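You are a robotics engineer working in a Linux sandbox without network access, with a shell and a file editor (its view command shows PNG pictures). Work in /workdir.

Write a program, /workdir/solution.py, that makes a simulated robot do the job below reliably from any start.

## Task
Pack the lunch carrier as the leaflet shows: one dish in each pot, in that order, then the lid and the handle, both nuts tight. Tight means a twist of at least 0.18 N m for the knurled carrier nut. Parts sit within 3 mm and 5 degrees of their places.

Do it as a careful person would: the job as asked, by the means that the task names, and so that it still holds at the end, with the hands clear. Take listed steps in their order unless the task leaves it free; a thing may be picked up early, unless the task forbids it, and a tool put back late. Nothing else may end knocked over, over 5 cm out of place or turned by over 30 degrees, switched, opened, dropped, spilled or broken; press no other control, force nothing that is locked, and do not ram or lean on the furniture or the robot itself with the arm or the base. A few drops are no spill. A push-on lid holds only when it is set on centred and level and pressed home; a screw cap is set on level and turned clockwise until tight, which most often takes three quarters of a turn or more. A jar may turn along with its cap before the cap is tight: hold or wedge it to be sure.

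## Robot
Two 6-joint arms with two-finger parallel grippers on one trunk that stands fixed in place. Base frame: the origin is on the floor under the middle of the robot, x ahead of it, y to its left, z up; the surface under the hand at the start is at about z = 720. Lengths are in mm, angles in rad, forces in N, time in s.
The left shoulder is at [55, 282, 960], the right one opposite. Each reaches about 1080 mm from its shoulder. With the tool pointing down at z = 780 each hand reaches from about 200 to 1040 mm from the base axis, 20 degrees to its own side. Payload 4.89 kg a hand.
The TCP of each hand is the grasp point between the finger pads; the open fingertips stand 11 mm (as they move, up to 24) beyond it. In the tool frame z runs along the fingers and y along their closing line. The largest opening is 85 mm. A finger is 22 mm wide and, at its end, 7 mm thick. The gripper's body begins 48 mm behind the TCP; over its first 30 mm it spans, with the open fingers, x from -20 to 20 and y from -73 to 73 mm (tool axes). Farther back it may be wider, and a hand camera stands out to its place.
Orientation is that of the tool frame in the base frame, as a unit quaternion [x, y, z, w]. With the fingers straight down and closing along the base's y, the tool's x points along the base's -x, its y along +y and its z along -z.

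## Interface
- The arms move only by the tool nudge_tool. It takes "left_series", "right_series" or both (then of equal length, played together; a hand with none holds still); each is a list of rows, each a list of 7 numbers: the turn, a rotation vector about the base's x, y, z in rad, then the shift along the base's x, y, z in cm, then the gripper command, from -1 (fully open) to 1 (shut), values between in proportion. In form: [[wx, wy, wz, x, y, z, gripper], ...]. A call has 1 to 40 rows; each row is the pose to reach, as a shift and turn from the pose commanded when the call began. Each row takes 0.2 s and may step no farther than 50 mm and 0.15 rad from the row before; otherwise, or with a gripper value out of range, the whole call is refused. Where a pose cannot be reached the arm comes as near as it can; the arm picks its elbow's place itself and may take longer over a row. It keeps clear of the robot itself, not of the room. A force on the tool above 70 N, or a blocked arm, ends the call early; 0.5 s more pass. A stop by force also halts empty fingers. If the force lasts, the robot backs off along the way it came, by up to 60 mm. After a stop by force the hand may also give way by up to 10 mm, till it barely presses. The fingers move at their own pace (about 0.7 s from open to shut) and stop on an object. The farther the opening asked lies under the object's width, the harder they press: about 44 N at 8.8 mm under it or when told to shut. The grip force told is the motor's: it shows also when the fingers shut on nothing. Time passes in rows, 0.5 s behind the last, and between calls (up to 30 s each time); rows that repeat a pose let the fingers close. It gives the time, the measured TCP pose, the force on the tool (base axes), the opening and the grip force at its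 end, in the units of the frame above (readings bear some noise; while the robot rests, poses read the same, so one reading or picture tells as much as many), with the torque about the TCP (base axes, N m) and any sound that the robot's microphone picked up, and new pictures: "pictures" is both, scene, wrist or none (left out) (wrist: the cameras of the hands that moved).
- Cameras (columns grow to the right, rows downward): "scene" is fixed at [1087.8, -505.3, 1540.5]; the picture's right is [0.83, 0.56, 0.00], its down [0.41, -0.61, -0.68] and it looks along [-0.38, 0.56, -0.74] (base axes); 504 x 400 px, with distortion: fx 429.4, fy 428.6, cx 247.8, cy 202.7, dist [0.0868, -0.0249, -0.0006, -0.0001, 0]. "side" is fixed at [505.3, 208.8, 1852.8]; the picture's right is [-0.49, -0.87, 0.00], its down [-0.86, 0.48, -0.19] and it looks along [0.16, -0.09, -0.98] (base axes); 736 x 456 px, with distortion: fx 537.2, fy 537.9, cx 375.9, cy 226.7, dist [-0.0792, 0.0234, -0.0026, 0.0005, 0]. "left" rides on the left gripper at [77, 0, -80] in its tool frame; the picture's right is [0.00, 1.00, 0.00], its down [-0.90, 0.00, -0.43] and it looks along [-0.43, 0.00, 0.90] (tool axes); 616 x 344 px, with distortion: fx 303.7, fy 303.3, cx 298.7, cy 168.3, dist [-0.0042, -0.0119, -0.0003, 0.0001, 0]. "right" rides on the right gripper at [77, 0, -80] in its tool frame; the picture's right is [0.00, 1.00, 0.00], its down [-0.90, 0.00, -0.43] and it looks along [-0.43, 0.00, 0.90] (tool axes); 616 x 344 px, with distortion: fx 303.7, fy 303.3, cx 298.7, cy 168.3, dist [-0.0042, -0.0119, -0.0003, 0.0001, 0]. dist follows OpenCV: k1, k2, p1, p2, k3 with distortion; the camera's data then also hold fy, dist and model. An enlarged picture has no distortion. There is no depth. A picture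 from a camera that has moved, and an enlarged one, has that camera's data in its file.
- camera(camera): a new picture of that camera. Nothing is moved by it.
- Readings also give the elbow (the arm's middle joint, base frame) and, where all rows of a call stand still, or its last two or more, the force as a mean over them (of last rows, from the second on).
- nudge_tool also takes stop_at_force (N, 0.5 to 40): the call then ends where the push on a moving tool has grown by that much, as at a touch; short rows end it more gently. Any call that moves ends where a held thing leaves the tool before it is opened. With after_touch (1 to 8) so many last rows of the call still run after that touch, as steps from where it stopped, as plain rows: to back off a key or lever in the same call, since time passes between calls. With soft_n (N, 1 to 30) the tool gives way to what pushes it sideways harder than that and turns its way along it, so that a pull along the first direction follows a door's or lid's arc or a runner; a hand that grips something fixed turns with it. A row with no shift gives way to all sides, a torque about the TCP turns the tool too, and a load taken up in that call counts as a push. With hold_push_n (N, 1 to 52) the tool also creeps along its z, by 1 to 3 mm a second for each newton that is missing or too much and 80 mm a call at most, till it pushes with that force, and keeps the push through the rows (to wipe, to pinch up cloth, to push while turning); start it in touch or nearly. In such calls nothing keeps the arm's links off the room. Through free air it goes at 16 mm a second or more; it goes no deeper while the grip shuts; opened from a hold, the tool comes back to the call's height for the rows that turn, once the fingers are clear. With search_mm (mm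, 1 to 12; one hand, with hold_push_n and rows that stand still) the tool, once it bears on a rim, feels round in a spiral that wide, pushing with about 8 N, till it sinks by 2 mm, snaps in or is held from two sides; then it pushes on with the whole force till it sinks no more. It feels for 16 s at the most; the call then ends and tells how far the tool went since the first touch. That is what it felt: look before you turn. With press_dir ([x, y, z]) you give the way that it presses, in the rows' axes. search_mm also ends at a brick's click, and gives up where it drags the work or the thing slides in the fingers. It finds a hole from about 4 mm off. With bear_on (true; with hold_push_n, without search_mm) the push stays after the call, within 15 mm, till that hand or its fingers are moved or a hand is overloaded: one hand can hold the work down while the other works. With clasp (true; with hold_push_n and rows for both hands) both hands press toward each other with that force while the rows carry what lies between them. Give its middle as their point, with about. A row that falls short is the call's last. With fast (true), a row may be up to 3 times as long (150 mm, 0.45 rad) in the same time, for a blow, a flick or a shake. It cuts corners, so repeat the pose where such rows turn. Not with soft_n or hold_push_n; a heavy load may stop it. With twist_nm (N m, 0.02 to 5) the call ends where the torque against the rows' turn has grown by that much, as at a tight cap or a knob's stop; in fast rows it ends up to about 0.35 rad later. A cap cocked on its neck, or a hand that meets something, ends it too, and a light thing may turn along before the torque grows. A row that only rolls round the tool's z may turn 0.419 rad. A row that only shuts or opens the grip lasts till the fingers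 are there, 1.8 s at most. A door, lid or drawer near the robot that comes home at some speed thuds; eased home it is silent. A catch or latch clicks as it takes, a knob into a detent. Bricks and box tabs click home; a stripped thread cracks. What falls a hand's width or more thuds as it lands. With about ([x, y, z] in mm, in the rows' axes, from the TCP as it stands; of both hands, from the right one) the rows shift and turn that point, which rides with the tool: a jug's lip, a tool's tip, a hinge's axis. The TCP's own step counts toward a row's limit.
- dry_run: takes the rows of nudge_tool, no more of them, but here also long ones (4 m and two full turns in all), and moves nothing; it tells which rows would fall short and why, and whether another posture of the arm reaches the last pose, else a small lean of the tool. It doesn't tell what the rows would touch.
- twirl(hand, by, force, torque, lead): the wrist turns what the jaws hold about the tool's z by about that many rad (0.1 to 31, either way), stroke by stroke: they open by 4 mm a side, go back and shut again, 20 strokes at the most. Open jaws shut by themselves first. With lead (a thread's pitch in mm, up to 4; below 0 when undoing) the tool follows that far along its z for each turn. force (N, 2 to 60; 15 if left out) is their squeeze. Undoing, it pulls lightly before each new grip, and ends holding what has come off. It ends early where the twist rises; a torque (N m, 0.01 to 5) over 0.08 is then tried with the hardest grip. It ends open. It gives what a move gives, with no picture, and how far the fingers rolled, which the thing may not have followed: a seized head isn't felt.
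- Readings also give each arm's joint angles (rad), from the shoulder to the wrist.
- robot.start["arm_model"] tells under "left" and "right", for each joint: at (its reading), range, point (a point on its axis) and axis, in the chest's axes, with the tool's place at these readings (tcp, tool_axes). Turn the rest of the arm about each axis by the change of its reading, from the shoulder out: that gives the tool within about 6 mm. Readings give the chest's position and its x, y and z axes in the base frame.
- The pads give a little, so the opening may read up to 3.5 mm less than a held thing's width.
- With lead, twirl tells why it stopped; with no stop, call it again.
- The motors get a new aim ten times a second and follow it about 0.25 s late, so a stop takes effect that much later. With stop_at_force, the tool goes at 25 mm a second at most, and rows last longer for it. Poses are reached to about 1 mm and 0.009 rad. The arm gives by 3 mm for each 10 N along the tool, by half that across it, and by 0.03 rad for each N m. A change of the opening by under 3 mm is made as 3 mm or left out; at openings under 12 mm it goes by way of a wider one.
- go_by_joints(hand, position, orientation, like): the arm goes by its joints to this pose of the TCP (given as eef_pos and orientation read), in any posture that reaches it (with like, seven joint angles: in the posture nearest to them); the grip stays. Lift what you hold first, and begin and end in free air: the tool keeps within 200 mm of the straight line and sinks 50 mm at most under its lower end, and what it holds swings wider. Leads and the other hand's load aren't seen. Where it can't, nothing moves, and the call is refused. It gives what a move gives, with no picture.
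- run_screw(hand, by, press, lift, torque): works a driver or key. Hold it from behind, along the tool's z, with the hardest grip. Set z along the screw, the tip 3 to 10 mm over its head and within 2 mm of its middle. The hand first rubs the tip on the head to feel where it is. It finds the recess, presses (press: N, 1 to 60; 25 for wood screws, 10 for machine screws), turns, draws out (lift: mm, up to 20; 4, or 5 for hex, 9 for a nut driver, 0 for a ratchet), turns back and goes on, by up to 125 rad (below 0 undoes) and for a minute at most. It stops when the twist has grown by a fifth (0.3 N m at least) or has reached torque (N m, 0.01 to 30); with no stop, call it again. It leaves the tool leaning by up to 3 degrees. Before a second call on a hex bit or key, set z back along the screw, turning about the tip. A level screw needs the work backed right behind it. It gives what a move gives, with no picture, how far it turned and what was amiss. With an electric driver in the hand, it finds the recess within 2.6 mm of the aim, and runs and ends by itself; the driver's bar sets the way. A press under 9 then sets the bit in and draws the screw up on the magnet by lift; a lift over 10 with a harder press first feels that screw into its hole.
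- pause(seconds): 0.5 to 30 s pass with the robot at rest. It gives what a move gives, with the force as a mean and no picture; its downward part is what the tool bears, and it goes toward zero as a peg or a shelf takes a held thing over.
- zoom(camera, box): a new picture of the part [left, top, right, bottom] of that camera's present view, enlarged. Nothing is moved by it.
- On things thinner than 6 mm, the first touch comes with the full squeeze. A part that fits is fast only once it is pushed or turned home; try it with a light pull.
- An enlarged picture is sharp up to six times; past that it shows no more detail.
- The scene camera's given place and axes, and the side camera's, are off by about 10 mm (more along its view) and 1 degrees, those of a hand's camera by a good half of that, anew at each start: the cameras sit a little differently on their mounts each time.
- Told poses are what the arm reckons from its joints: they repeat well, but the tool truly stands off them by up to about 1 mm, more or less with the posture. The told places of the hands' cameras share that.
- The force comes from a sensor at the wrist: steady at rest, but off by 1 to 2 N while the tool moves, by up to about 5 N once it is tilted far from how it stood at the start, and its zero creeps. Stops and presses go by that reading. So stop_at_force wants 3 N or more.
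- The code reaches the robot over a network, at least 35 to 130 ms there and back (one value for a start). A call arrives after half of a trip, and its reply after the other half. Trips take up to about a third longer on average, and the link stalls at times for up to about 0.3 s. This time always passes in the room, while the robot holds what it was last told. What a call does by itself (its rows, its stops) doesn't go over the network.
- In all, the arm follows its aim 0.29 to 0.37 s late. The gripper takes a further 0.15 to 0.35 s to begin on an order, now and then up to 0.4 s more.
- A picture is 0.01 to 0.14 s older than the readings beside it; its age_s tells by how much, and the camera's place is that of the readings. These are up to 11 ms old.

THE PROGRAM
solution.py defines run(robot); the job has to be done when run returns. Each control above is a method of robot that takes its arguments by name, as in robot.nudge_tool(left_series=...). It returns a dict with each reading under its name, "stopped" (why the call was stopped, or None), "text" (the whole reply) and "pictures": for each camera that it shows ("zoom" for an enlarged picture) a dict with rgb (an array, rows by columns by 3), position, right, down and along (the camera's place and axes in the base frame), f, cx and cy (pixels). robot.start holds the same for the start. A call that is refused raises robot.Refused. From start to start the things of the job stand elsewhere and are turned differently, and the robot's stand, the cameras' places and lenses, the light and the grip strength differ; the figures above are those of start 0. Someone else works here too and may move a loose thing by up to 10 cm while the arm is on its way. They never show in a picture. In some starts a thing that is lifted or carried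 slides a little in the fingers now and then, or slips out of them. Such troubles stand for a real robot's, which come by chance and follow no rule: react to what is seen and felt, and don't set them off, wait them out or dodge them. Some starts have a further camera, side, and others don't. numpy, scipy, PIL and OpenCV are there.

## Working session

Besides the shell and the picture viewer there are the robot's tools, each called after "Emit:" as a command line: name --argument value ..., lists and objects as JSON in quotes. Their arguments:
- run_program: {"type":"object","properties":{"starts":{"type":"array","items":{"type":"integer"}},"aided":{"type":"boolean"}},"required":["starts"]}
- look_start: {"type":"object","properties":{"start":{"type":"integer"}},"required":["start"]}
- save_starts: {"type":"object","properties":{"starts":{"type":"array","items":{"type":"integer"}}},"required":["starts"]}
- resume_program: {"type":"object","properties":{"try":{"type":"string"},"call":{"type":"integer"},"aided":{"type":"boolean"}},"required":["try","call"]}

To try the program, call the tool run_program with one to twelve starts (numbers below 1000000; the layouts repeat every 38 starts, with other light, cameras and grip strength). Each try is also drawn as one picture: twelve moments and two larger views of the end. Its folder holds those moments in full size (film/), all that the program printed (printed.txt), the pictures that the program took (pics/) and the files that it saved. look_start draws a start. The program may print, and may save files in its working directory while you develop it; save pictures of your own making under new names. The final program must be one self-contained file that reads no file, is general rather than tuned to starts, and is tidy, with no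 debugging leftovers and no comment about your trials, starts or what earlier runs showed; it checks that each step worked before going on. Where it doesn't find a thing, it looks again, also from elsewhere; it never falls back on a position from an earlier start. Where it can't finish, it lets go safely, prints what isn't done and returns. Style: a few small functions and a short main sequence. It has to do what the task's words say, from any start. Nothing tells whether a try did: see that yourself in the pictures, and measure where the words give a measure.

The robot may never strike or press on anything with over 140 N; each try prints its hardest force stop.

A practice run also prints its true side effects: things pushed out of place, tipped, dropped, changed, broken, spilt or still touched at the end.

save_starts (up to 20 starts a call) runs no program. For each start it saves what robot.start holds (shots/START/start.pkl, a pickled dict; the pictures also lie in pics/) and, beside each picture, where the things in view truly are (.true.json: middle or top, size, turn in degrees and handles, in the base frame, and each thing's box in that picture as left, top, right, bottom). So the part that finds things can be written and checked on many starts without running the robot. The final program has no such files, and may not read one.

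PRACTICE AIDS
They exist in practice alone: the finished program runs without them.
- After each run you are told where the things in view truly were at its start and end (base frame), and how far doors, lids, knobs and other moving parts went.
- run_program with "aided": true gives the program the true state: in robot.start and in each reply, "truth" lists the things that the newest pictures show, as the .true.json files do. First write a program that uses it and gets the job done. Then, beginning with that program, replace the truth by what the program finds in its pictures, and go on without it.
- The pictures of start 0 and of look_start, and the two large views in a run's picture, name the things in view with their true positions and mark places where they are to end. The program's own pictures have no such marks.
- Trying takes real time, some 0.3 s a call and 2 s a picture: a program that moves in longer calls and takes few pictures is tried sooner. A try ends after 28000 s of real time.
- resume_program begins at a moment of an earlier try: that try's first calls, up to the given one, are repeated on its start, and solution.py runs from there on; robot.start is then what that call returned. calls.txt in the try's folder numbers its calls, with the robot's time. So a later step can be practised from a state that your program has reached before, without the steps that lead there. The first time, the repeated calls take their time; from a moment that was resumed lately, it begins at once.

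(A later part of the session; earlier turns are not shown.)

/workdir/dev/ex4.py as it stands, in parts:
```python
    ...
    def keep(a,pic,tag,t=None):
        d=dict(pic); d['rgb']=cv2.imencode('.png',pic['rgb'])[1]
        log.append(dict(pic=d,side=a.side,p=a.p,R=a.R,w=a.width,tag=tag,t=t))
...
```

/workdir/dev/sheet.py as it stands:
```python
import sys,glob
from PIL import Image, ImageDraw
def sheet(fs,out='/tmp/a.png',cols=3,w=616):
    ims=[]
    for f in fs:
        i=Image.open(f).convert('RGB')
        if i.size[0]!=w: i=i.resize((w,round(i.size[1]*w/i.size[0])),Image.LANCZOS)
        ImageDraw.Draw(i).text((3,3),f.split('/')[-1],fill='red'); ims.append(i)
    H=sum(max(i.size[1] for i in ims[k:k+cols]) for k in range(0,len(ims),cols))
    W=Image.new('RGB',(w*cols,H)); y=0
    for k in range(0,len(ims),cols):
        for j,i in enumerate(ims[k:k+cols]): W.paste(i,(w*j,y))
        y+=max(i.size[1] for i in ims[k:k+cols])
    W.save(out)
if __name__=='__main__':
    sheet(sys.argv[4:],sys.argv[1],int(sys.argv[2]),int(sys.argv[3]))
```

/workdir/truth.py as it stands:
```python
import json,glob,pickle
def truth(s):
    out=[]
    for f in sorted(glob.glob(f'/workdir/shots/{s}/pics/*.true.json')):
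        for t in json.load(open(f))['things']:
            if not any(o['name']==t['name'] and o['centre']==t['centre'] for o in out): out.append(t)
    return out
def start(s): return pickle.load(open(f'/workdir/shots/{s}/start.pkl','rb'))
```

```bash
cd /workdir; cat > dev/vis0.py <<'E'
import math, pickle, glob
import numpy as np, cv2
from scipy.spatial.transform import Rotation
from numpy.linalg import inv, norm
X,Y,Z=np.eye(3)
def pose(place=(0,0,0), turn=(0,0,0)):
    T=np.eye(4); T[:3,:3]=Rotation.from_rotvec(turn).as_matrix(); T[:3,3]=place; return T
def apply(T,P): return np.asarray(P)@T[:3,:3].T+T[:3,3]
def unit(v): return v/np.maximum(norm(v,axis=-1,keepdims=True),1e-9)
class Hand:
    def __init__(s): s.mount=np.eye(4)
class View:
    def __init__(s,pic,hand,tool,width):
        rgb=pic['rgb']
        s.f=np.array([pic['f'],pic.get('fy',pic['f'])]); s.c=np.array([pic['cx'],pic['cy']])
        if 'dist' in pic:
            K=np.array([[s.f[0],0,s.c[0]],[0,s.f[1],s.c[1]],[0,0,1]])
            rgb=cv2.undistort(rgb,K,np.array(pic['dist'],float))
        s.rgb=rgb
        s.img=cv2.GaussianBlur(np.sqrt(rgb.astype(np.float32)/255+0.02),(0,0),1.0)
        s.told=np.eye(4); s.told[:3,:3]=Rotation.from_matrix(np.column_stack([pic['right'],pic['down'],pic['along']])).as_matrix(); s.told[:3,3]=pic['position']
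        s.hand,s.tool,s.width=hand,tool,width
    @property
    def eye(s): return s.told@s.hand.mount
    def pix(s,C): return C[...,:2]/np.maximum(C[...,2:],1)*s.f+s.c
    def sample(s,uv,img=None):
        uv=uv.astype(np.float32)
        return cv2.remap(s.img if img is None else img,uv[...,0],uv[...,1],cv2.INTER_LINEAR,borderMode=cv2.BORDER_REPLICATE)
    def clear(s,W):
        P=apply(inv(s.tool),W); e=apply(inv(s.tool),s.eye[:3,3])
        k=(e[0]-12)/np.maximum(e[0]-P[:,0],1e-6); Q=e+k[:,None]*(P-e)
        back=26-Q[:,2]; side=np.abs(Q[:,1])-s.width/2
        hid=(k<1)&(back>0)&(side>-3-0.2*np.minimum(back,40))&(side<12+np.maximum(back-22,0)*2.5)
        uv=s.pix(apply(inv(s.eye),W)); h,w=s.img.shape[:2]
        return ~hid&(uv[:,0]>3)&(uv[:,0]<w-4)&(uv[:,1]>3)&(uv[:,1]<h-4)
def ring(r,z,x=0,n=48,skip=0):
    a=np.linspace(skip,2*math.pi-skip,n,endpoint=False)+(math.pi-skip)/n+(math.pi if x>0 else 0)
    u=np.column_stack([np.cos(a),np.sin(a),0*a])
    return r*u+[x,0,z],np.cross(Z,u)
def bar(a,b,r,eye,n=12):
    a,b=np.array(a,float),np.array(b,float); t=unit(b-a); side=unit(np.cross(t,eye-a))
    line=np.linspace(a,b,n)
    return np.vstack([line+r*side,line-r*side]),np.tile(t,(2*n,1))
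def outline(profile,eye,n=48):
    pr=np.array(profile,float); mid=Z*pr[:,1].mean(); v=unit(eye-mid)
    u=unit(np.cross(v,Z+1e-3*X)); a=np.linspace(0,2*math.pi,n,endpoint=False)[:,None]+0.03
    d0=np.cos(a)*u+np.sin(a)*np.cross(v,u); d=unit(d0+v*pr[:,0].max()/norm(eye-mid))
    flat=unit(d*[1,1,0]); k=np.argmax(np.outer(norm(d[:,:2],axis=1),pr[:,0])+np.outer(d[:,2],pr[:,1]),1)
    return flat*pr[k,:1]+Z*pr[k,1:],np.cross(v,d0)
def behind(P,eye,r,z):
    k=(z-P[:,2])/(eye[2]-P[:,2]); Q=P+k[:,None]*(eye-P)
    return (k>1e-3)&(k<1)&(norm(Q[:,:2],axis=1)<r)
def facing(F,eye):
    P,T=F; m=np.sum(np.cross(T,Z)*unit(eye-P),1)>0.1
    return P[m],T[m]
def join(*Fs,eye=None,hide=()):
    P,T=np.vstack([f[0] for f in Fs]),np.vstack([f[1] for f in Fs])
    m=np.ones(len(P),bool)
    for r,z in hide: m&=~behind(P,eye,r,z)
    return P,T,m
def trace(model,T,view):
    M=inv(view.eye)@T
    P,D,m=model(inv(M)[:3,3])
    m=m&view.clear(apply(T,P))
    C=apply(M,P); uv=view.pix(C); t=unit(view.pix(apply(M,P+0.1*D))-uv)
    return P,C,uv,np.column_stack([t[:,1],-t[:,0]]),m,M
def edges(view,uv,n,reach):
    s=np.arange(-reach-1,reach+1.01,0.5); t=n[:,::-1]*[1,-1]
    prof=sum(view.sample(uv[:,None]+s[:,None]*n[:,None]+k*t[:,None]) for k in(-1.5,0,1.5))/3
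    g=norm(prof[:,2:]-prof[:,:-2],axis=2); s=s[1:-1]
    a,b,c=g[:,:-2],g[:,1:-1],g[:,2:]
    val=np.where((b>=a)&(b>c),b,0)
    k=np.argmax(val*np.exp(-(s[1:-1]/reach)**2),1); i=np.arange(len(k))
    off=s[1:-1][k]+0.25*(a-c)[i,k]/np.minimum((a-2*b+c)[i,k],-1e-9)
    return off,val[i,k]
def fit(model,views,T,reach=(8,5,3,2,2),free=(1,)*6,mount=False):
    for w in reach:
        H=np.diag(np.r_[np.where(free,[30,30,30,.02,.02,.02],1e12),np.full(6,1e12) if not mount else [30,30,30,.02,.02,.02]]); b=np.zeros(12); good=tot=0; rs=[]
        for v in views:
            P,C,uv,n,m,M=trace(model,T,v)
            if not m.any(): continue
            P,C,uv,n=P[m],C[m],uv[m],n[m]
            off,val=edges(v,uv,n,w)
            g=np.column_stack([n*v.f,-np.sum(n*v.f*C[:,:2],1)/C[:,2]])/C[:,2:]; h=g@M[:3,:3]
            J=np.hstack([np.cross(P,h),h,-np.cross(C,g),-g])
            wt=np.minimum(val/0.03,1)/(1+(off/(0.35*w))**2)
            H+=J.T@(J*wt[:,None]); b+=J.T@(wt*off); good+=np.sum((abs(off)<1.2)&(val>0.012)); tot+=len(off); rs.append(np.median(abs(off)))
        d=np.linalg.solve(H,b); T=T@pose(d[3:6],d[:3])
        if mount: views[0].hand.mount=views[0].hand.mount@pose(d[9:],d[6:9])
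    return T,good/max(tot,1),np.round(rs,2)
def draw(model,T,v,scale=1):
    im=cv2.resize(v.rgb,None,fx=scale,fy=scale,interpolation=cv2.INTER_CUBIC) if scale!=1 else v.rgb.copy()
    P,C,uv,n,m,M=trace(model,T,v)
    for p in uv[m]: cv2.circle(im,tuple(np.round(((p+.5)*scale-.5)*16).astype(int)),12,(255,0,255),-1,cv2.LINE_AA,4)
    return im
def tile(ims,out,cols=3):
    h=max(i.shape[0] for i in ims); w=max(i.shape[1] for i in ims)
    W=np.zeros((h*((len(ims)+cols-1)//cols),w*cols,3),np.uint8)
    for k,i in enumerate(ims): W[h*(k//cols):h*(k//cols)+i.shape[0],w*(k%cols):w*(k%cols)+i.shape[1]]=i
    cv2.imwrite(out,W[...,::-1])
def load(run):
    hands={'left':Hand(),'right':Hand()}; out=[]
    for e in pickle.load(open(run+'/log.pkl','rb')):
        pic=dict(e['pic']); pic['rgb']=cv2.imdecode(pic['rgb'],1)
        T=np.eye(4); T[:3,:3]=e['R']; T[:3,3]=e['p']
        v=View(pic,hands[e['side']],T,e['w']); v.tag,v.t,v.side=e['tag'],e['t'],e['side']; out.append(v)
    return out
def tpose(t): return pose([*t['centre'][:2],t['centre'][2]-t['size'][2]/2],Z*math.radians(t['yaw']))
def shift(model,T,v,reach=30):
    P,C,uv,n,m,M=trace(model,T,v); uv,n=uv[m],n[m]
    s=np.arange(-reach,reach+1,1.5); S=np.stack(np.meshgrid(s,s),-1).reshape(-1,1,2)
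    g=norm(v.sample(uv+S+n)-v.sample(uv+S-n),axis=2)
    return S[np.argmax(np.minimum(g,0.1).mean(1)),0]
E
cat > dev/g1.py <<'E'
import sys; sys.path.insert(0,'/workdir/dev')
from vis0 import *
def ears(g,z): return [ring(r,z,s*g['ex'],n,k) for s in(1,-1) for r,n,k in((g['er'],20,0.8),(g['hr'],12,0))]
G={'pot':dict(ro=54.5,ri=51,ex=68,er=9.5,hr=4.3,ez=27),
   'lid':dict(ro=55,rz=6.5,ex=68,er=9.5,hr=4.3,ez=8)}
def pot(g): return lambda e: join(ring(g['ro'],38,n=64),ring(g['ri'],38,n=64),*ears(g,g['ez']),eye=e,hide=[(55,38)])
def lid(g): return lambda e: join(ring(g['ro'],g['rz'],n=96),*ears(g,8),eye=e,hide=[(11,27),(11,18)])
def calib(V,side,model):
    vs=[v for v in V if v.side==side and v.tag.startswith('cal')]
    T=tpose(vs[0].t)
    c0=[v.c.copy() for v in vs]
    sh=[shift(model,T,v) for v in vs]
    for v,s in zip(vs,sh): v.c=v.c+s
    # coarse: move the mount so that the shifts vanish
    from scipy.optimize import least_squares
    tgt=[v.pix(apply(inv(v.eye),T[:3,3]+Z*20)) for v in vs]
    for v,c in zip(vs,c0): v.c=c
    def res(p): return np.r_[np.concatenate([v.pix(apply(inv(v.told@pose(p[3:6],p[:3]/100)),T[:3,3]+Z*20+p[6:]))-t for v,t in zip(vs,tgt)]),p*[2,2,2,.2,.2,.2,1,1,1]]
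    p=least_squares(res,np.zeros(9)).x
    vs[0].hand.mount=pose(p[3:6],p[:3]/100); T[:3,3]+=p[6:]
    T,q,rs=fit(model,vs,T,reach=(5,4,3,3,2,2,2),mount=True)
    return vs,T,q,rs
if __name__=='__main__':
  for run in sorted(glob.glob('/workdir/runs/006_*')):
    V=load(run); ims=[]
    for side,model in(('left',pot(G['pot'])),('right',lid(G['lid']))):
        vs,T,q,rs=calib(V,side,model); m=vs[0].hand.mount
        print(run[-8:],side,'mount',m[:3,3].round(1),np.degrees(Rotation.from_matrix(m[:3,:3]).as_rotvec()).round(2),'err',(T[:3,3]-tpose(vs[0].t)[:3,3]).round(1),'tilt',np.degrees(T[:2,2]).round(2),round(q,2),rs)
        ims+=[draw(model,T,v) for v in vs[:6:2]]
    if run.endswith('t0'): tile(ims,'/tmp/a.png')
E
rm -f /tmp/a.png; python3 dev/g1.py
```

```text
6_start0 left mount [-2.7  0.2  3.7] [ 0.68 -0.53  0.26] err [ 0.1  0.5 -2.4] tilt [0.11 0.51] 0.79 [0.53 0.31 0.57 0.4  0.36 0.57]
6_start0 right mount [-1.1 -0.1  4. ] [ 0.08 -0.15 -0.17] err [ 0.1  0.7 -0.6] tilt [-0.03 -0.2 ] 0.98 [0.22 0.13 0.25 0.1  0.14 0.26]
_start10 left mount [ 3.  -4.2 -3.8] [-0.68  0.23 -0.17] err [-0.5 -0.1 -1.8] tilt [ 0.11 -0.54] 0.74 [0.71 0.72 0.52 0.62 0.4  1.08]
_start10 right mount [-4.1 -2.2 -6.2] [-0.05 -0.17  0.07] err [-0.6  0.3 -0.4] tilt [-0.09  0.19] 0.93 [0.26 0.27 0.29 0.27 0.34 0.45]
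_start17 left mount [5.2 0.1 2.4] [-0.19 -0.07 -0.14] err [ 1.  -0.5 -1.6] tilt [-0.79  0.36] 0.78 [0.64 0.42 0.56 0.39 0.34 0.7 ]
_start17 right mount [-5.5  1.6 -9.9] [-0.56  0.36  0.37] err [ 0.6 -0.   0.4] tilt [ 0.   -0.16] 0.96 [0.42 0.28 0.2  0.14 0.23 0.23]
_start18 left mount [ -0.4   0.4 -10.2] [-0.07 -0.39 -0.5 ] err [ 0.4 -0.8 -1.9] tilt [0.11 0.7 ] 0.82 [0.31 0.32 0.45 0.33 0.4  0.65]
_start18 right mount [-1.9 -7.   5.5] [ 0.03 -0.28  0.71] err [ 0.7 -0.8  0.1] tilt [-0.01  0.21] 0.96 [0.26 0.19 0.27 0.18 0.2  0.17]
_start21 left mount [-0.1 -0.   0.5] [-0.04  0.98  0.75] err [ 0.3 -0.7 -1.8] tilt [-0.02  0.31] 0.82 [0.37 0.37 0.45 0.36 0.33 0.76]
_start21 right mount [-4.5 -2.9  2. ] [ 0.31  0.28 -0.09] err [-0.2 -0.8  0.5] tilt [-0.11 -0.  ] 0.97 [0.3  0.22 0.32 0.16 0.17 0.28]
_start31 left mount [ 2.5  0.8 10.8] [ 0.41 -0.02  0.08] err [-0.6 -0.9 -1.8] tilt [0.07 0.74] 0.81 [0.51 0.46 0.6  0.46 0.37 0.51]
_start31 right mount [-1.2  1.4 -5.7] [-0.22 -0.33 -0.22] err [ 0.4 -0.2 -0.4] tilt [-0.02 -0.11] 0.97 [0.19 0.18 0.21 0.16 0.19 0.19]
_start32 left mount [-3.4 -1.5  1.6] [ 0.55 -0.34  0.28] err [ 1.1 -0.7 -1.9] tilt [-0.2   0.58] 0.8 [0.37 0.41 0.53 0.4  0.47 0.86]
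_start32 right mount [-2.7  2.   9.2] [ 0.29 -0.31  0.02] err [1.3 0.8 0.1] tilt [ 0.03 -0.15] 0.91 [0.37 0.31 0.28 0.27 0.3  0.29]
_start35 left mount [ 3.5  4.3 -2.3] [-0.04 -0.06 -0.17] err [ 0.7  0.5 -1.7] tilt [-0.09  0.53] 0.81 [0.53 0.44 0.62 0.58 0.43 0.47]
_start35 right mount [ 6.1 -5.5 -3.7] [-0.38  0.2   0.08] err [0.7 0.4 0.3] tilt [0.02 0.04] 0.97 [0.2  0.25 0.26 0.21 0.27 0.18]
```

View /tmp/a.png

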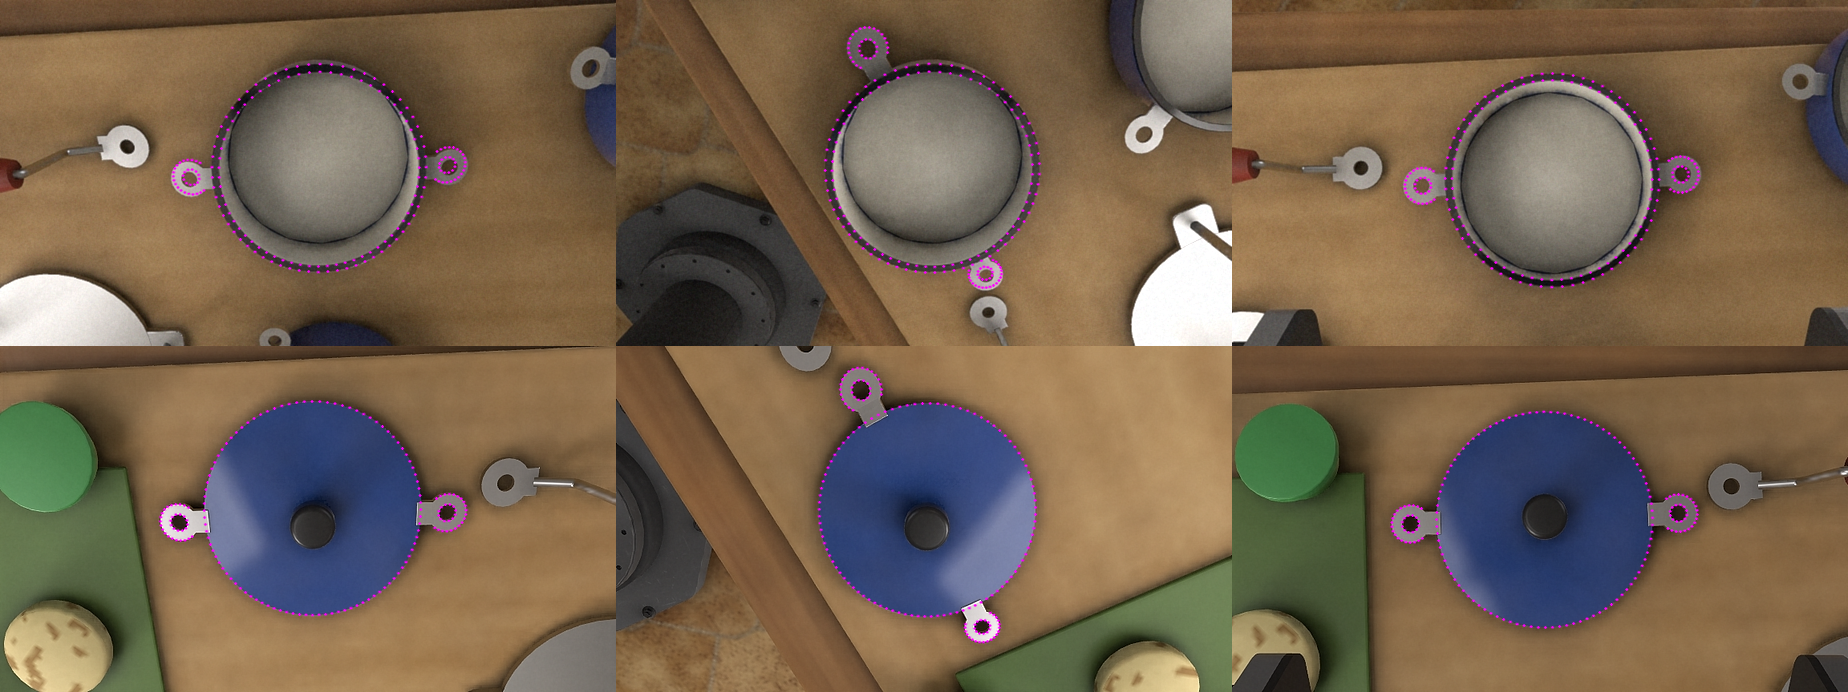

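```bash
cd /workdir; cat > dev/g2.py <<'E'
import sys; sys.path.insert(0,'/workdir/dev')
from g1 import *
def geom(make,g,keys,groups,iters=(3,2,2,2,2),mount=False,free=(1,)*6):
    for w in iters:
        k=len(keys); Hs=np.eye(k)*0.1; bs=np.zeros(k); keep=[]; allr=[]
        for gr in groups:
            vs,T=gr; H=np.diag(np.r_[np.full(k,0),np.where(free,[30,30,30,.02,.02,.02],1e12),np.full(6,1e12) if not mount else [30,30,30,.02,.02,.02]]).astype(float); b=np.zeros(k+12)
            for v in vs:
                P,C,uv,n,m,M=trace(make(g),T,v)
                if m.sum()<3: continue
                Jg=np.column_stack([np.sum((trace(make({**g,q:g[q]+0.01}),T,v)[2]-uv)*n,1)/0.01 for q in keys])[m]
                Jg=np.where(abs(Jg)>40,0,Jg)
                P,C,uv,n=P[m],C[m],uv[m],n[m]; off,val=edges(v,uv,n,w)
                gg=np.column_stack([n*v.f,-np.sum(n*v.f*C[:,:2],1)/C[:,2]])/C[:,2:]; h=gg@M[:3,:3]
                J=np.hstack([Jg,np.cross(P,h),h,-np.cross(C,gg),-gg]); wt=np.minimum(val/0.03,1)/(1+(off/(0.35*w))**2)
                H+=J.T@(J*wt[:,None]); b+=J.T@(wt*off); allr+=list(abs(off))
            Hi=inv(H[k:,k:]); Hs+=H[:k,:k]-H[:k,k:]@Hi@H[k:,:k]; bs+=b[:k]-H[:k,k:]@Hi@b[k:]; keep.append((Hi,H,b))
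        dg=np.linalg.solve(Hs,bs)
        for q,d in zip(keys,dg): g[q]+=d
        for gr,(Hi,H,b) in zip(groups,keep):
            d=Hi@(b[k:]-H[k:,:k]@dg); gr[1]=gr[1]@pose(d[3:6],d[:3])
            if mount: gr[0][0].hand.mount=gr[0][0].hand.mount@pose(d[9:],d[6:9])
    print({q:round(float(x),2) for q,x in g.items()},'median',np.median(allr).round(2))
def report(groups):
    for vs,T in groups: print('  ',vs[0].side,vs[0].hand.mount[:3,3].round(1),np.degrees(Rotation.from_matrix(vs[0].hand.mount[:3,:3]).as_rotvec()).round(2),'err',(T[:3,3]-tpose(vs[0].t)[:3,3]).round(1),'tilt',np.degrees(T[:2,2]).round(2))
if __name__=='__main__':
    R=[load(r) for r in sorted(glob.glob('/workdir/runs/006_*'))]
    g=dict(ro=54.5,ri=50.5,ex=68,er=9.5,hr=4.3,ez=27)
    gr=[list(calib(V,'left',pot(g))[:2]) for V in R]
    geom(pot,g,list(g),gr,iters=(3,3,2,2,2,2,2,2),mount=True); report(gr)
    g=G['lid']; gr=[list(calib(V,'right',lid(g))[:2]) for V in R]
    geom(lid,g,list(g),gr,mount=True); report(gr)
E
python3 dev/g2.py
python3 - <<'E'
import json,numpy as np
# side-view measurements
def m(f,pts,x):
    j=json.load(open('/workdir/runs/004_start0/pics/'+f+'_zoom.json')); R=np.column_stack([j['right'],j['down'],j['along']])
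    for n,(u,v) in pts.items():
        d=R@[(u-j['cx'])/j['f'],(v-j['cy'])/j['f'],1]; p=np.array(j['position'])+d*(x-j['position'][0])/d[0]; print(f,n,p.round(1))
m('014',dict(l=(141,150),r=(513,150),earb=(560,219),eart=(560,233),rim=(513,261),wallbot=(513,142),foot=(494,129),earend=(588,226)),620-2)
m('019',dict(nl=(274,290),nr=(392,290),top=(392,304),bot=(392,268),neckl=(307,255),neckr=(360,255),neckbot=(360,243)),819-2)
m('022',dict(tip=(350,263),thr=(350,155),l=(337,100),r=(365,100),tl=(341,262),tr=(360,262)),751-2)
m('018',dict(gl=(226,258),gr=(422,258),gt=(325,286),gb=(325,230),wl=(214,258),wr=(432,258),kl=(208,135),kr=(440,130),el=(72,98),er=(582,95)),614-2)
m('006',dict(kl=(279,170),kr=(349,170),kt=(349,186),kb=(349,157),nl=(290,145),nr=(339,145),rl=(136,115),rr=(493,115)),634-3)
E
```

```text
{'ro': 54.33, 'ri': 50.81, 'ex': 67.93, 'er': 9.47, 'hr': 4.04, 'ez': 31.4} median 0.24
   left [-2.7  0.2  4.3] [ 0.68 -0.54  0.28] err [ 0.2  0.8 -2.3] tilt [0.06 0.08]
   left [ 3.2 -4.2 -3. ] [-0.68  0.18 -0.12] err [-0.4 -0.6 -2.7] tilt [0.01 0.13]
   left [5.1 0.2 3.1] [-0.16 -0.07 -0.13] err [ 0.6 -0.5 -1.5] tilt [-0.05  0.27]
   left [-0.4  0.5 -9.5] [-0.06 -0.4  -0.5 ] err [ 0.5 -0.5 -1.8] tilt [-0.02  0.22]
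   left [-0.  -0.   1.2] [-0.04  0.97  0.75] err [ 0.4 -0.5 -1.8] tilt [-0.05  0.01]
   left [ 2.5  0.8 11.3] [ 0.41 -0.    0.04] err [-0.4 -0.6 -1.7] tilt [-0.18  0.1 ]
   left [-3.3 -1.4  2.3] [ 0.57 -0.37  0.35] err [ 1.  -0.6 -1.9] tilt [0.03 0.32]
   left [ 3.5  4.1 -1.6] [-0.07 -0.06 -0.16] err [ 0.7  0.7 -1.7] tilt [-0.06  0.18]
{'ro': 55.01, 'rz': 6.74, 'ex': 67.97, 'er': 9.51, 'hr': 3.93, 'ez': 8.0} median 0.19
   right [-1.1 -0.1  4. ] [ 0.08 -0.15 -0.18] err [ 0.1  0.7 -0.8] tilt [-0.02 -0.19]
   right [-4.1 -2.2 -6.2] [-0.05 -0.16  0.05] err [-0.6  0.3 -0.5] tilt [-0.03  0.18]
   right [-5.5  1.6 -9.9] [-0.56  0.36  0.38] err [ 0.6 -0.   0.2] tilt [ 0.01 -0.15]
   right [-1.9 -7.   5.4] [ 0.02 -0.27  0.71] err [ 0.7 -0.8 -0. ] tilt [-0.01  0.21]
   right [-4.6 -3.   2. ] [ 0.31  0.29 -0.09] err [-0.2 -0.8  0.3] tilt [-0.09 -0.05]
   right [-1.2  1.4 -5.7] [-0.22 -0.33 -0.21] err [ 0.4 -0.2 -0.6] tilt [ 0.   -0.11]
   right [-2.7  2.   9.1] [ 0.29 -0.31  0.02] err [ 1.3  0.8 -0.1] tilt [ 0.04 -0.19]
   right [ 6.1 -5.5 -3.7] [-0.38  0.19  0.08] err [0.7 0.4 0.2] tilt [0.07 0.02]
014 l [618.  189.9 736.4]
014 r [618.  301.9 736.6]
014 earb [618.  316.  757.4]
014 eart [618.  316.  761.7]
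014 rim [618.  301.8 770. ]
014 wallbot [618.  301.9 734.2]
014 foot [618.  296.2 730.3]
014 earend [618.  324.4 759.6]
019 nl [817.  -56.6 746. ]
019 nr [817.  -28.3 746. ]
019 top [817.  -28.3 749.4]
019 bot [817.  -28.3 740.8]
019 neckl [817.  -48.6 737.6]
019 neckr [817.  -35.9 737.6]
019 neckbot [817.  -35.9 734.7]
022 tip [749.    8.5 906.3]
022 thr [749.    8.5 884.5]
022 l [749.    5.9 873.3]
022 r [749.   11.6 873.3]
022 tl [749.    6.7 906.1]
022 tr [749.   10.5 906.1]
018 gl [612.   39.1 783.7]
018 gr [612.  101.4 783.9]
018 gt [612.   70.5 792.7]
018 gb [612.   70.6 774.9]
018 wl [612.   35.2 783.7]
018 wr [612.  104.5 783.9]
018 kl [612.   33.5 744.6]
018 kr [612.  107.2 743.2]
018 el [612.   -9.7 732.7]
018 er [612.  152.4 732.3]
006 kl [ 631.  -107.6  752. ]
006 kr [631.  -85.4 752. ]
006 kt [631.  -85.4 757.1]
006 kb [631.  -85.4 747.9]
006 nl [ 631.  -104.1  744.1]
006 nr [631.  -88.6 744.1]
006 rl [ 631.  -152.9  734.5]
006 rr [631.  -39.9 734.7]
```

```bash
cd /workdir; cat > dev/g3.py <<'E'
import sys; sys.path.insert(0,'/workdir/dev')
from g2 import *
POT=lambda e: join(ring(54.35,36.5,n=64),ring(50.8,36.5,n=64),*ears(dict(ex=68,er=9.5,hr=4),30),eye=e,hide=[(55,36.5)])
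LID=lid(dict(ro=55,rz=6.7,ex=68,er=9.5,hr=4))
def getall():
    R=[load(r) for r in sorted(glob.glob('/workdir/runs/006_*'))]
    for V in R: calib(V,'left',POT); calib(V,'right',LID)
    return R
def frame(g): return lambda e: join(ring(g['r'],g['z'],n=64),*[bar([s*g['ex'],0,15],[s*g['ex'],0,148],g['rr'],e,14) for s in(1,-1)],*[bar([s*g['ex'],0,153],[s*g['ex'],0,170],g['tr'],e,8) for s in(1,-1)],*[facing2(ring(g['er'],g['top'],s*g['ex'],16),[s*g['ex'],0,0],e) for s in(1,-1)])
def facing2(F,c,e):
    P,T=F; a=math.atan2(c[1]-e[1],c[0]-e[0]); t=a+np.linspace(-1.3,1.3,7); u=np.column_stack([np.cos(t),np.sin(t),0*t]); r=norm(P[0,:2]-c[:2])
    return r*u+[c[0],0,P[0,2]],np.cross(Z,u)
def handle(g): return lambda e: join(*ears(g,4),bar([-20,0,g['gz']],[20,0,g['gz']],g['gr'],e,12))
def nut(g): return lambda e: join(ring(g['r'],g['z'],n=40),ring(g['hr'],g['z'],n=12))
def tub(g): return lambda e: join(ring(g['r'],g['z'],n=48))
def flan(g): return lambda e: join(ring(g['r'],g['z'],n=48),ring(g['ri'],g['zi'],n=48))
def cake(g): return lambda e: join(outline([(g['r0'],0),(g['r'],g['z0']),(g['r'],g['z1']),(g['r1'],g['h'])],e))
if __name__=='__main__':
    R=getall(); ims=[]
    def groups(name,model,tag='pair',free=(1,)*6):
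        out=[]
        for V in R:
            for side in('left','right'):
                vs=[v for v in V if v.tag==tag and name in v.t['name'] and v.side==side and v.t['tilt']==0]
                for i in range(0,len(vs),2):
                    T,q,rs=fit(model,vs[i:i+2],tpose(vs[i].t),reach=(6,4,3),free=free)
                    if q>0.5: out.append([vs[i:i+2],T])
        return out
    for name,make,g,keys,tag,free in(
        ('frame',frame,dict(r=58,z=4,ex=68,rr=3,tr=3,er=2.5,top=172),['r','ex','rr','tr','top'],'frame',(0,0,1,1,1,1)),
        ('handle',handle,dict(ex=68,er=12,hr=4,gz=52,gr=9),None,'pair',(1,)*6),
        ('nut',nut,dict(r=13.3,z=16,hr=3),['r','hr'],'pair',(1,1,0,1,1,1)),
        ('tub',tub,dict(r=24.5,z=22),['r'],'pair',(1,1,0,1,1,1)),
        ('flan',flan,dict(r=27,z=20,ri=24.5,zi=19.5),['r','ri','zi'],'pair',(1,1,0,1,1,1)),
        ('corn',cake,dict(r0=24,r=28,z0=4,z1=16,r1=24,h=20),['r','z0','z1','r1'],'pair',(0,0,0,1,1,1)),
        ('patty',cake,dict(r0=23,r=27,z0=5,z1=17,r1=22,h=22),['r','z0','z1','r1'],'pair',(0,0,0,1,1,1))):
        gr=groups(name,make(g),tag,free); print(name,len(gr))
        geom(make,g,keys or list(g),gr,free=free,iters=(3,3,2,2,2))
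        E=np.array([np.r_[T[:3,3]-tpose(vs[0].t)[:3,3],np.degrees(T[:2,2])] for vs,T in gr]); print('   mean',E.mean(0).round(2),'sd',E.std(0).round(2))
        if name=='frame':
            for vs,T in gr: print('    ',vs[0].side,T[:3,3].round(2),round(math.degrees(math.atan2(T[1,0],T[0,0])),2))
            ims+=[draw(make(g),gr[k][1],gr[k][0][j]) for k,j in((0,0),(3,1),(4,0))]
        else: ims+=[draw(make(g),gr[0][1],gr[0][0][0])]
    tile(ims,'/tmp/a.png')
E
rm -f /tmp/a.png; python3 dev/g3.py
```

```text
frame 16
{'r': 58.0, 'z': 4.0, 'ex': 68.08, 'rr': 2.71, 'tr': 3.08, 'er': 2.5, 'top': 169.97} median 0.28
   mean [ 0.11 -0.04  1.4  -0.    0.  ] sd [0.47 0.71 0.53 0.   0.  ]
     left [749.04  70.58 730.31] -87.75
     right [749.07  71.73 730.48] -87.8
     left [754.51  -7.97 730.08] -90.0
     right [754.24  -6.74 731.19] -89.86
     left [839.28  29.84 731.32] -2.2
     right [839.7   29.62 731.63] -2.61
     left [756.    43.28 730.11] -90.09
     right [755.39  42.29 731.59] -89.91
     left [798.39 -56.08 730.66] -90.67
     right [797.61 -56.01 731.47] -90.59
     left [752.51  41.24 730.65] -92.1
     right [752.79  41.53 730.42] -92.15
     left [ 8.0759e+02 -5.8000e-01  7.3068e+02] -88.57
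     right [8.0742e+02 2.3000e-01 7.3129e+02] -88.24
     left [840.1   45.32 730.85] -89.29
     right [840.12  45.09 731.68] -89.21
handle 8
{'ex': 68.05, 'er': 11.98, 'hr': 3.9, 'gz': 52.46, 'gr': 8.73} median 0.17
   mean [ 0.45 -0.13 -0.77 -0.11 -0.02] sd [0.65 0.38 1.07 0.14 0.05]
nut 6
{'r': 13.53, 'z': 16.0, 'hr': 3.29} median 0.32
   mean [-0.24  0.21  0.14  0.69  0.22] sd [0.39 0.41 0.25 0.57 0.35]
tub 4
{'r': 24.38, 'z': 22.0} median 0.65
   mean [ 0.31 -0.07 -0.56 -0.58  0.23] sd [1.51 0.98 0.34 2.72 1.72]
flan 4
{'r': 27.0, 'z': 20.0, 'ri': 24.1, 'zi': 20.0} median 0.43
   mean [ 0.3   0.31 -0.04 -0.09 -0.1 ] sd [0.53 0.58 0.17 0.21 0.14]
corn 2
{'r0': 24.0, 'r': 27.81, 'z0': 4.94, 'z1': 15.33, 'r1': 24.0, 'h': 20.0} median 0.33
   mean [ 1.01  0.59 -0.84  0.   -0.  ] sd [0.12 0.31 0.61 0.   0.  ]
patty 2
{'r0': 23.0, 'r': 26.6, 'z0': 3.85, 'z1': 18.0, 'r1': 22.0, 'h': 22.0} median 0.45
   mean [ 0.85  0.44 -2.2  -0.   -0.  ] sd [0.05 0.05 0.5  0.   0.  ]
```

View /tmp/a.png

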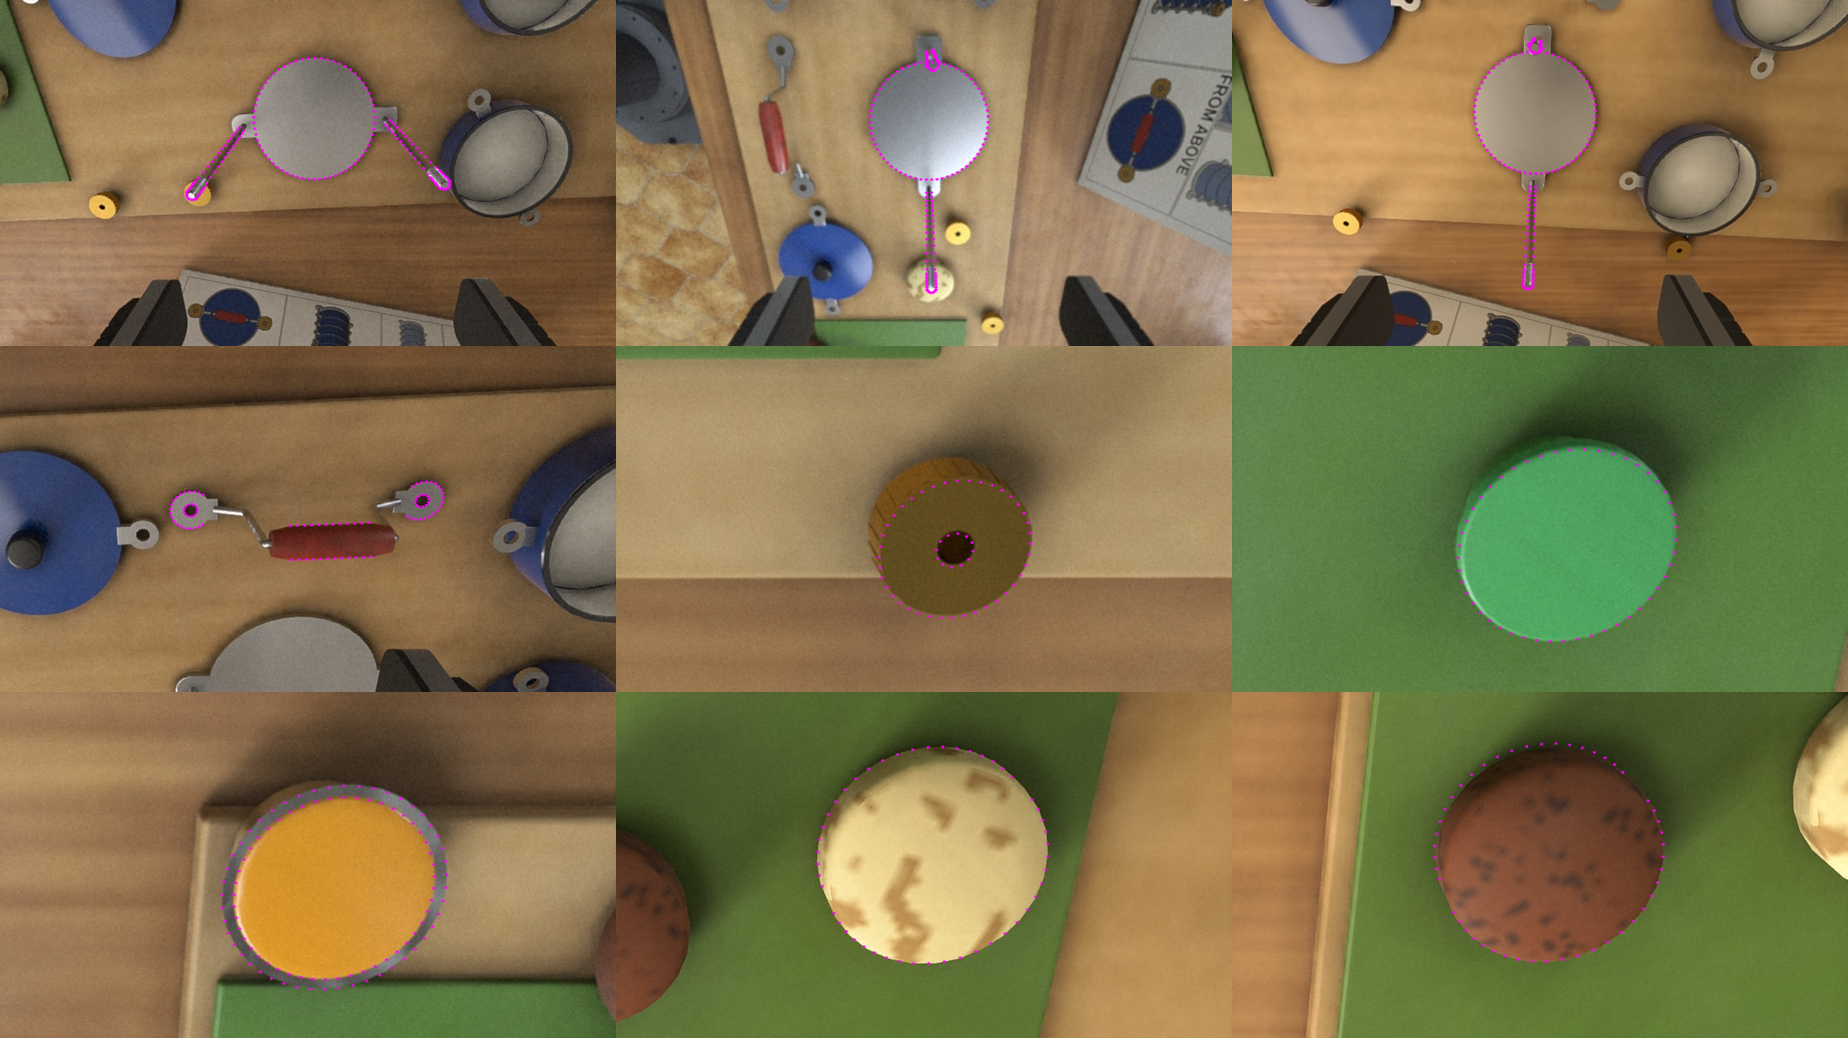

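```bash
cd /workdir; cat > dev/m1.py <<'E'
import sys; sys.path.insert(0,'/workdir/dev'); sys.path.insert(0,'/workdir')
from vis0 import *
import json
from truth import *
def ray(f,u,v,mount):
    j=json.load(open(f)); T=np.eye(4); T[:3,:3]=np.column_stack([j['right'],j['down'],j['along']]); T[:3,3]=j['position']; T=T@mount
    return T[:3,3],T[:3,:3]@[(u-j['cx'])/j['f'],(v-j['cy'])/j['f'],1]
m=pose([-2.7,.2,4.3],np.radians([.68,-.54,.28]))
def hit(f,u,v,ax,val):
    o,d=ray(f,u,v,m); return (o+d*(val-o[ax])/d[ax]).round(0)
f='runs/004_start0/pics/028_left.json'
print('table corner',hit(f,346,148,2,720),hit(f,100,150,2,720))
def tri(a,b):
    (o1,d1),(o2,d2)=a,b; t=np.linalg.lstsq(np.column_stack([d1,-d2]),o2-o1,rcond=None)[0]; return (o1+t[0]*d1).round(0),(o2+t[1]*d2).round(0)
# vertical edges of the fridge: azimuths from two places
g='runs/004_start0/pics/027_left.json'
def vline(f,p):
    o,d=ray(f,*p,m); return o*[1,1,0],d*[1,1,0]
print('body front edge',tri(vline(f,(393,200)),vline(g,(401,200))))
print('door front edge',tri(vline(f,(425,200)),vline(g,(462,200))))
def stretch(p,side):
    d=math.hypot(p[0]-60,p[1]-side*420); return math.hypot(math.sqrt(d*d-134**2)-100,p[2]+242-960)
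for s in range(38):
    T=truth(s); F=[t for t in T if 'frame' in t['name']][0]['centre']; 
    P=[t for t in T if 'pot' in t['name']]
    print(s,F[:2],'dish %d'%stretch([F[0],F[1],945],-1),'pot %d'%stretch([F[0]-53,F[1],955],1),'nutL %d nutR %d'%(stretch([F[0],F[1]+68,950],1),stretch([F[0],F[1]-68,950],-1)),'nuts',[int(min(stretch([*t['centre'][:2],770],k) for k in(1,-1))) for t in T if 'nut' in t['name']],'pot dy',max(p['centre'][1] for p in P)-F[1])
E
python3 dev/m1.py
```

```text
table corner [518. 694. 720.] [990. 698. 720.]
body front edge (array([458., 672.,   0.]), array([458., 672.,   0.]))
door front edge (array([377., 735.,   0.]), array([377., 735.,   0.]))
0 [749.0, 70.0] dish 769 pot 657 nutL 673 nutR 734 nuts [735, 709] pot dy 389.0
1 [790.0, -1.0] dish 765 pot 725 nutL 737 nutR 736 nuts [792, 737] pot dy 446.0
2 [855.0, -7.0] dish 817 pot 782 nutL 796 nutR 790 nuts [851, 754] pot dy 433.0
3 [796.0, 131.0] dish 840 pot 672 nutL 696 nutR 804 nuts [755, 763] pot dy 404.0
4 [812.0, -23.0] dish 773 pot 754 nutL 765 nutR 746 nuts [750, 754] pot dy 404.0
5 [755.0, -7.0] dish 733 pot 700 nutL 709 nutR 703 nuts [693, 725] pot dy 447.0
6 [855.0, -7.0] dish 817 pot 782 nutL 796 nutR 790 nuts [723, 774] pot dy 448.0
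7 [810.0, 45.0] dish 804 pot 720 nutL 736 nutR 773 nuts [742, 758] pot dy 421.0
8 [755.0, 143.0] dish 816 pot 632 nutL 655 nutR 778 nuts [729, 767] pot dy 448.0
9 [759.0, 23.0] dish 751 pot 688 nutL 700 nutR 720 nuts [721, 651] pot dy 420.0
10 [755.0, -7.0] dish 733 pot 700 nutL 709 nutR 703 nuts [682, 674] pot dy 450.0
11 [810.0, 30.0] dish 797 pot 727 nutL 742 nutR 766 nuts [726, 759] pot dy 415.0
12 [794.0, -33.0] dish 753 pot 745 nutL 754 nutR 727 nuts [794, 727] pot dy 450.0
13 [790.0, -76.0] dish 731 pot 766 nutL 771 nutR 707 nuts [847, 710] pot dy 450.0
14 [842.0, -2.0] dish 809 pot 769 nutL 783 nutR 781 nuts [768, 788] pot dy 421.0
15 [850.0, 32.0] dish 831 pot 759 nutL 777 nutR 802 nuts [820, 766] pot dy 373.0
16 [806.0, 151.0] dish 860 pot 674 nutL 700 nutR 823 nuts [776, 793] pot dy 424.0
17 [839.0, 30.0] dish 821 pot 751 nutL 768 nutR 791 nuts [851, 814] pot dy 396.0
18 [755.0, 43.0] dish 759 pot 675 nutL 688 nutR 726 nuts [741, 685] pot dy 452.0
19 [903.0, -16.0] dish 855 pot 827 nutL 842 nutR 830 nuts [810, 792] pot dy 400.0
20 [758.0, 47.0] dish 763 pot 675 nutL 690 nutR 730 nuts [680, 717] pot dy 432.0
21 [798.0, -55.0] dish 747 pot 760 nutL 767 nutR 722 nuts [710, 845] pot dy 424.0
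22 [791.0, 63.0] dish 798 pot 696 nutL 713 nutR 765 nuts [755, 780] pot dy 418.0
23 [801.0, -51.0] dish 751 pot 760 nutL 768 nutR 726 nuts [728, 686] pot dy 355.0
24 [827.0, 24.0] dish 808 pot 744 nutL 759 nutR 778 nuts [811, 799] pot dy 388.0
25 [856.0, 61.0] dish 851 pot 752 nutL 772 nutR 820 nuts [785, 821] pot dy 380.0
26 [762.0, 26.0] dish 755 pot 689 nutL 701 nutR 724 nuts [654, 677] pot dy 408.0
27 [853.0, 44.0] dish 840 pot 757 nutL 775 nutR 810 nuts [776, 786] pot dy 439.0
28 [846.0, -5.0] dish 811 pot 773 nutL 787 nutR 783 nuts [830, 808] pot dy 447.0
29 [755.0, -7.0] dish 733 pot 700 nutL 709 nutR 703 nuts [694, 784] pot dy 399.0
30 [860.0, -9.0] dish 821 pot 787 nutL 801 nutR 794 nuts [770, 788] pot dy 425.0
31 [753.0, 41.0] dish 756 pot 674 nutL 687 nutR 723 nuts [687, 684] pot dy 436.0
32 [807.0, 0.0] dish 780 pot 739 nutL 751 nutR 751 nuts [728, 785] pot dy 443.0
33 [805.0, 93.0] dish 826 pot 695 nutL 715 nutR 792 nuts [768, 810] pot dy 405.0
34 [813.0, 102.0] dish 837 pot 698 nutL 720 nutR 803 nuts [776, 773] pot dy 409.0
35 [840.0, 45.0] dish 829 pot 745 nutL 763 nutR 799 nuts [825, 757] pot dy 429.0
36 [800.0, 118.0] dish 836 pot 680 nutL 703 nutR 800 nuts [764, 759] pot dy 419.0
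37 [800.0, 22.0] dish 785 pot 722 nutL 736 nutR 754 nuts [754, 738] pot dy 435.0
```

```bash
cd /workdir
cat > dev/c1.py <<'E'
import sys; sys.path.insert(0,'/workdir/dev'); sys.path.insert(0,'/workdir')
from vis0 import *
from truth import *
import collections
D=collections.defaultdict(list)
for s in range(38):
    st=start(s); T=truth(s)
    for side in('left','right'):
        tool=pose(st[side+'_eef_pos'],Rotation.from_quat(st[side+'_orientation']).as_rotvec())
        v=View(st['pictures'][side],Hand(),tool,85)
        L=np.log(cv2.GaussianBlur(v.rgb.astype(np.float32),(0,0),1.5)+8)
        F=np.dstack([L[...,0]-L[...,1],L[...,2]-L[...,1],L.mean(2)])
        g=np.stack(np.meshgrid(np.arange(560,1000,8.),np.arange(-500,600,8.),[730.]),-1).reshape(-1,3); g=g[v.clear(g)]
        f=v.sample(v.pix(apply(inv(v.eye),g))[None],F)[0]
        wood=np.median(f[(f[:,0]>0.1)&(f[:,1]<-0.15)],0); D['ref'].append(wood)
        for t in T:
            c=np.array([*t['centre'][:2],t['foot_top_z'][1]]); n=t['name']
            r={'carrier pot':25,'carrier lid':35,'lunch carrier frame':35,'knurled carrier nut':7,'carrier handle':1,'green serving mat':60}.get(n,12)
            if 'frame' in n: c[2]=735
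            if 'lid' in n: c[2]=738
            if 'pot' in n: c[2]=755
            if 'handle' in n: c[2]-=8
            if t['tilt']>30: continue
            P=ring(r,0,n=12)[0]+c
            if 'board' in n: P=c+np.array([[-120,y,0] for y in range(-400,400,50)])
            m=v.clear(P)
            if m.sum()<8: continue
            if 'nut' in n or 'handle' in n:
                uv=v.pix(apply(inv(v.eye),c)); S=np.stack(np.meshgrid(np.arange(-10,11),np.arange(-10,11)),-1).reshape(-1,2)+uv
                f=v.sample(S[None],F)[0]; f=np.median(f[np.argsort(f[:,1] if 'nut' in n else -f[:,0])[:50]],0)
            else: f=np.median(v.sample(v.pix(apply(inv(v.eye),P[m]))[None],F)[0],0)
            D[n].append(f-wood)
            if 'board' in n:
                P=c+np.array([[190,y,-10] for y in range(-400,400,50)]); m=v.clear(P)
                if m.sum()>4: D['table'].append(np.median(v.sample(v.pix(apply(inv(v.eye),P[m]))[None],F)[0],0)-wood)
for n,a in D.items():
    a=np.array(a); print('%-22s'%n,len(a),'med',np.median(a,0).round(2),'5%',np.percentile(a,5,0).round(2),'95%',np.percentile(a,95,0).round(2))
E
python3 dev/c1.py
```

```text
ref                    76 med [ 0.24 -0.4   4.66] 5% [ 0.18 -0.46  4.43] 95% [ 0.29 -0.34  4.85]
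carrier pot            124 med [-0.2   0.28  0.31] 5% [-0.21  0.26  0.05] 95% [-0.19  0.3   0.46]
carrier lid            67 med [-0.5   0.86 -0.26] 5% [-0.56  0.62 -0.37] 95% [-0.31  0.91  0.29]
carrier handle         52 med [ 0.5   0.17 -0.47] 5% [ 0.44  0.12 -0.69] 95% [ 0.59  0.24 -0.27]
lunch board            69 med [-0.03  0.02  0.1 ] 5% [-0.06  0.   -0.11] 95% [-0.01  0.05  0.26]
table                  64 med [ 0.07 -0.03 -0.08] 5% [ 0.04 -0.06 -0.21] 95% [0.09 0.03 0.03]
lunch carrier frame    44 med [-0.2   0.32 -0.03] 5% [-0.23  0.3  -0.23] 95% [-0.19  0.37  0.99]
thick corn cake        40 med [-0.14  0.05  0.42] 5% [-0.16  0.03  0.31] 95% [-0.13  0.07  0.55]
pork patty             36 med [ 0.15  0.14 -0.36] 5% [ 0.1   0.11 -0.49] 95% [ 0.2   0.19 -0.09]
green sauce tub        38 med [-0.81 -0.16 -0.1 ] 5% [-0.86 -0.19 -0.29] 95% [-0.58 -0.03  0.11]
little caramel flan    36 med [ 0.14 -0.46  0.03] 5% [ 0.01 -0.76 -0.13] 95% [0.18 0.06 0.41]
knurled carrier nut    62 med [ 0.11 -0.52 -0.62] 5% [-0.   -0.67 -0.87] 95% [ 0.18 -0.32  0.04]
green serving mat      39 med [-0.44 -0.18 -0.26] 5% [-0.48 -0.24 -0.34] 95% [-0.4  -0.07 -0.05]
```

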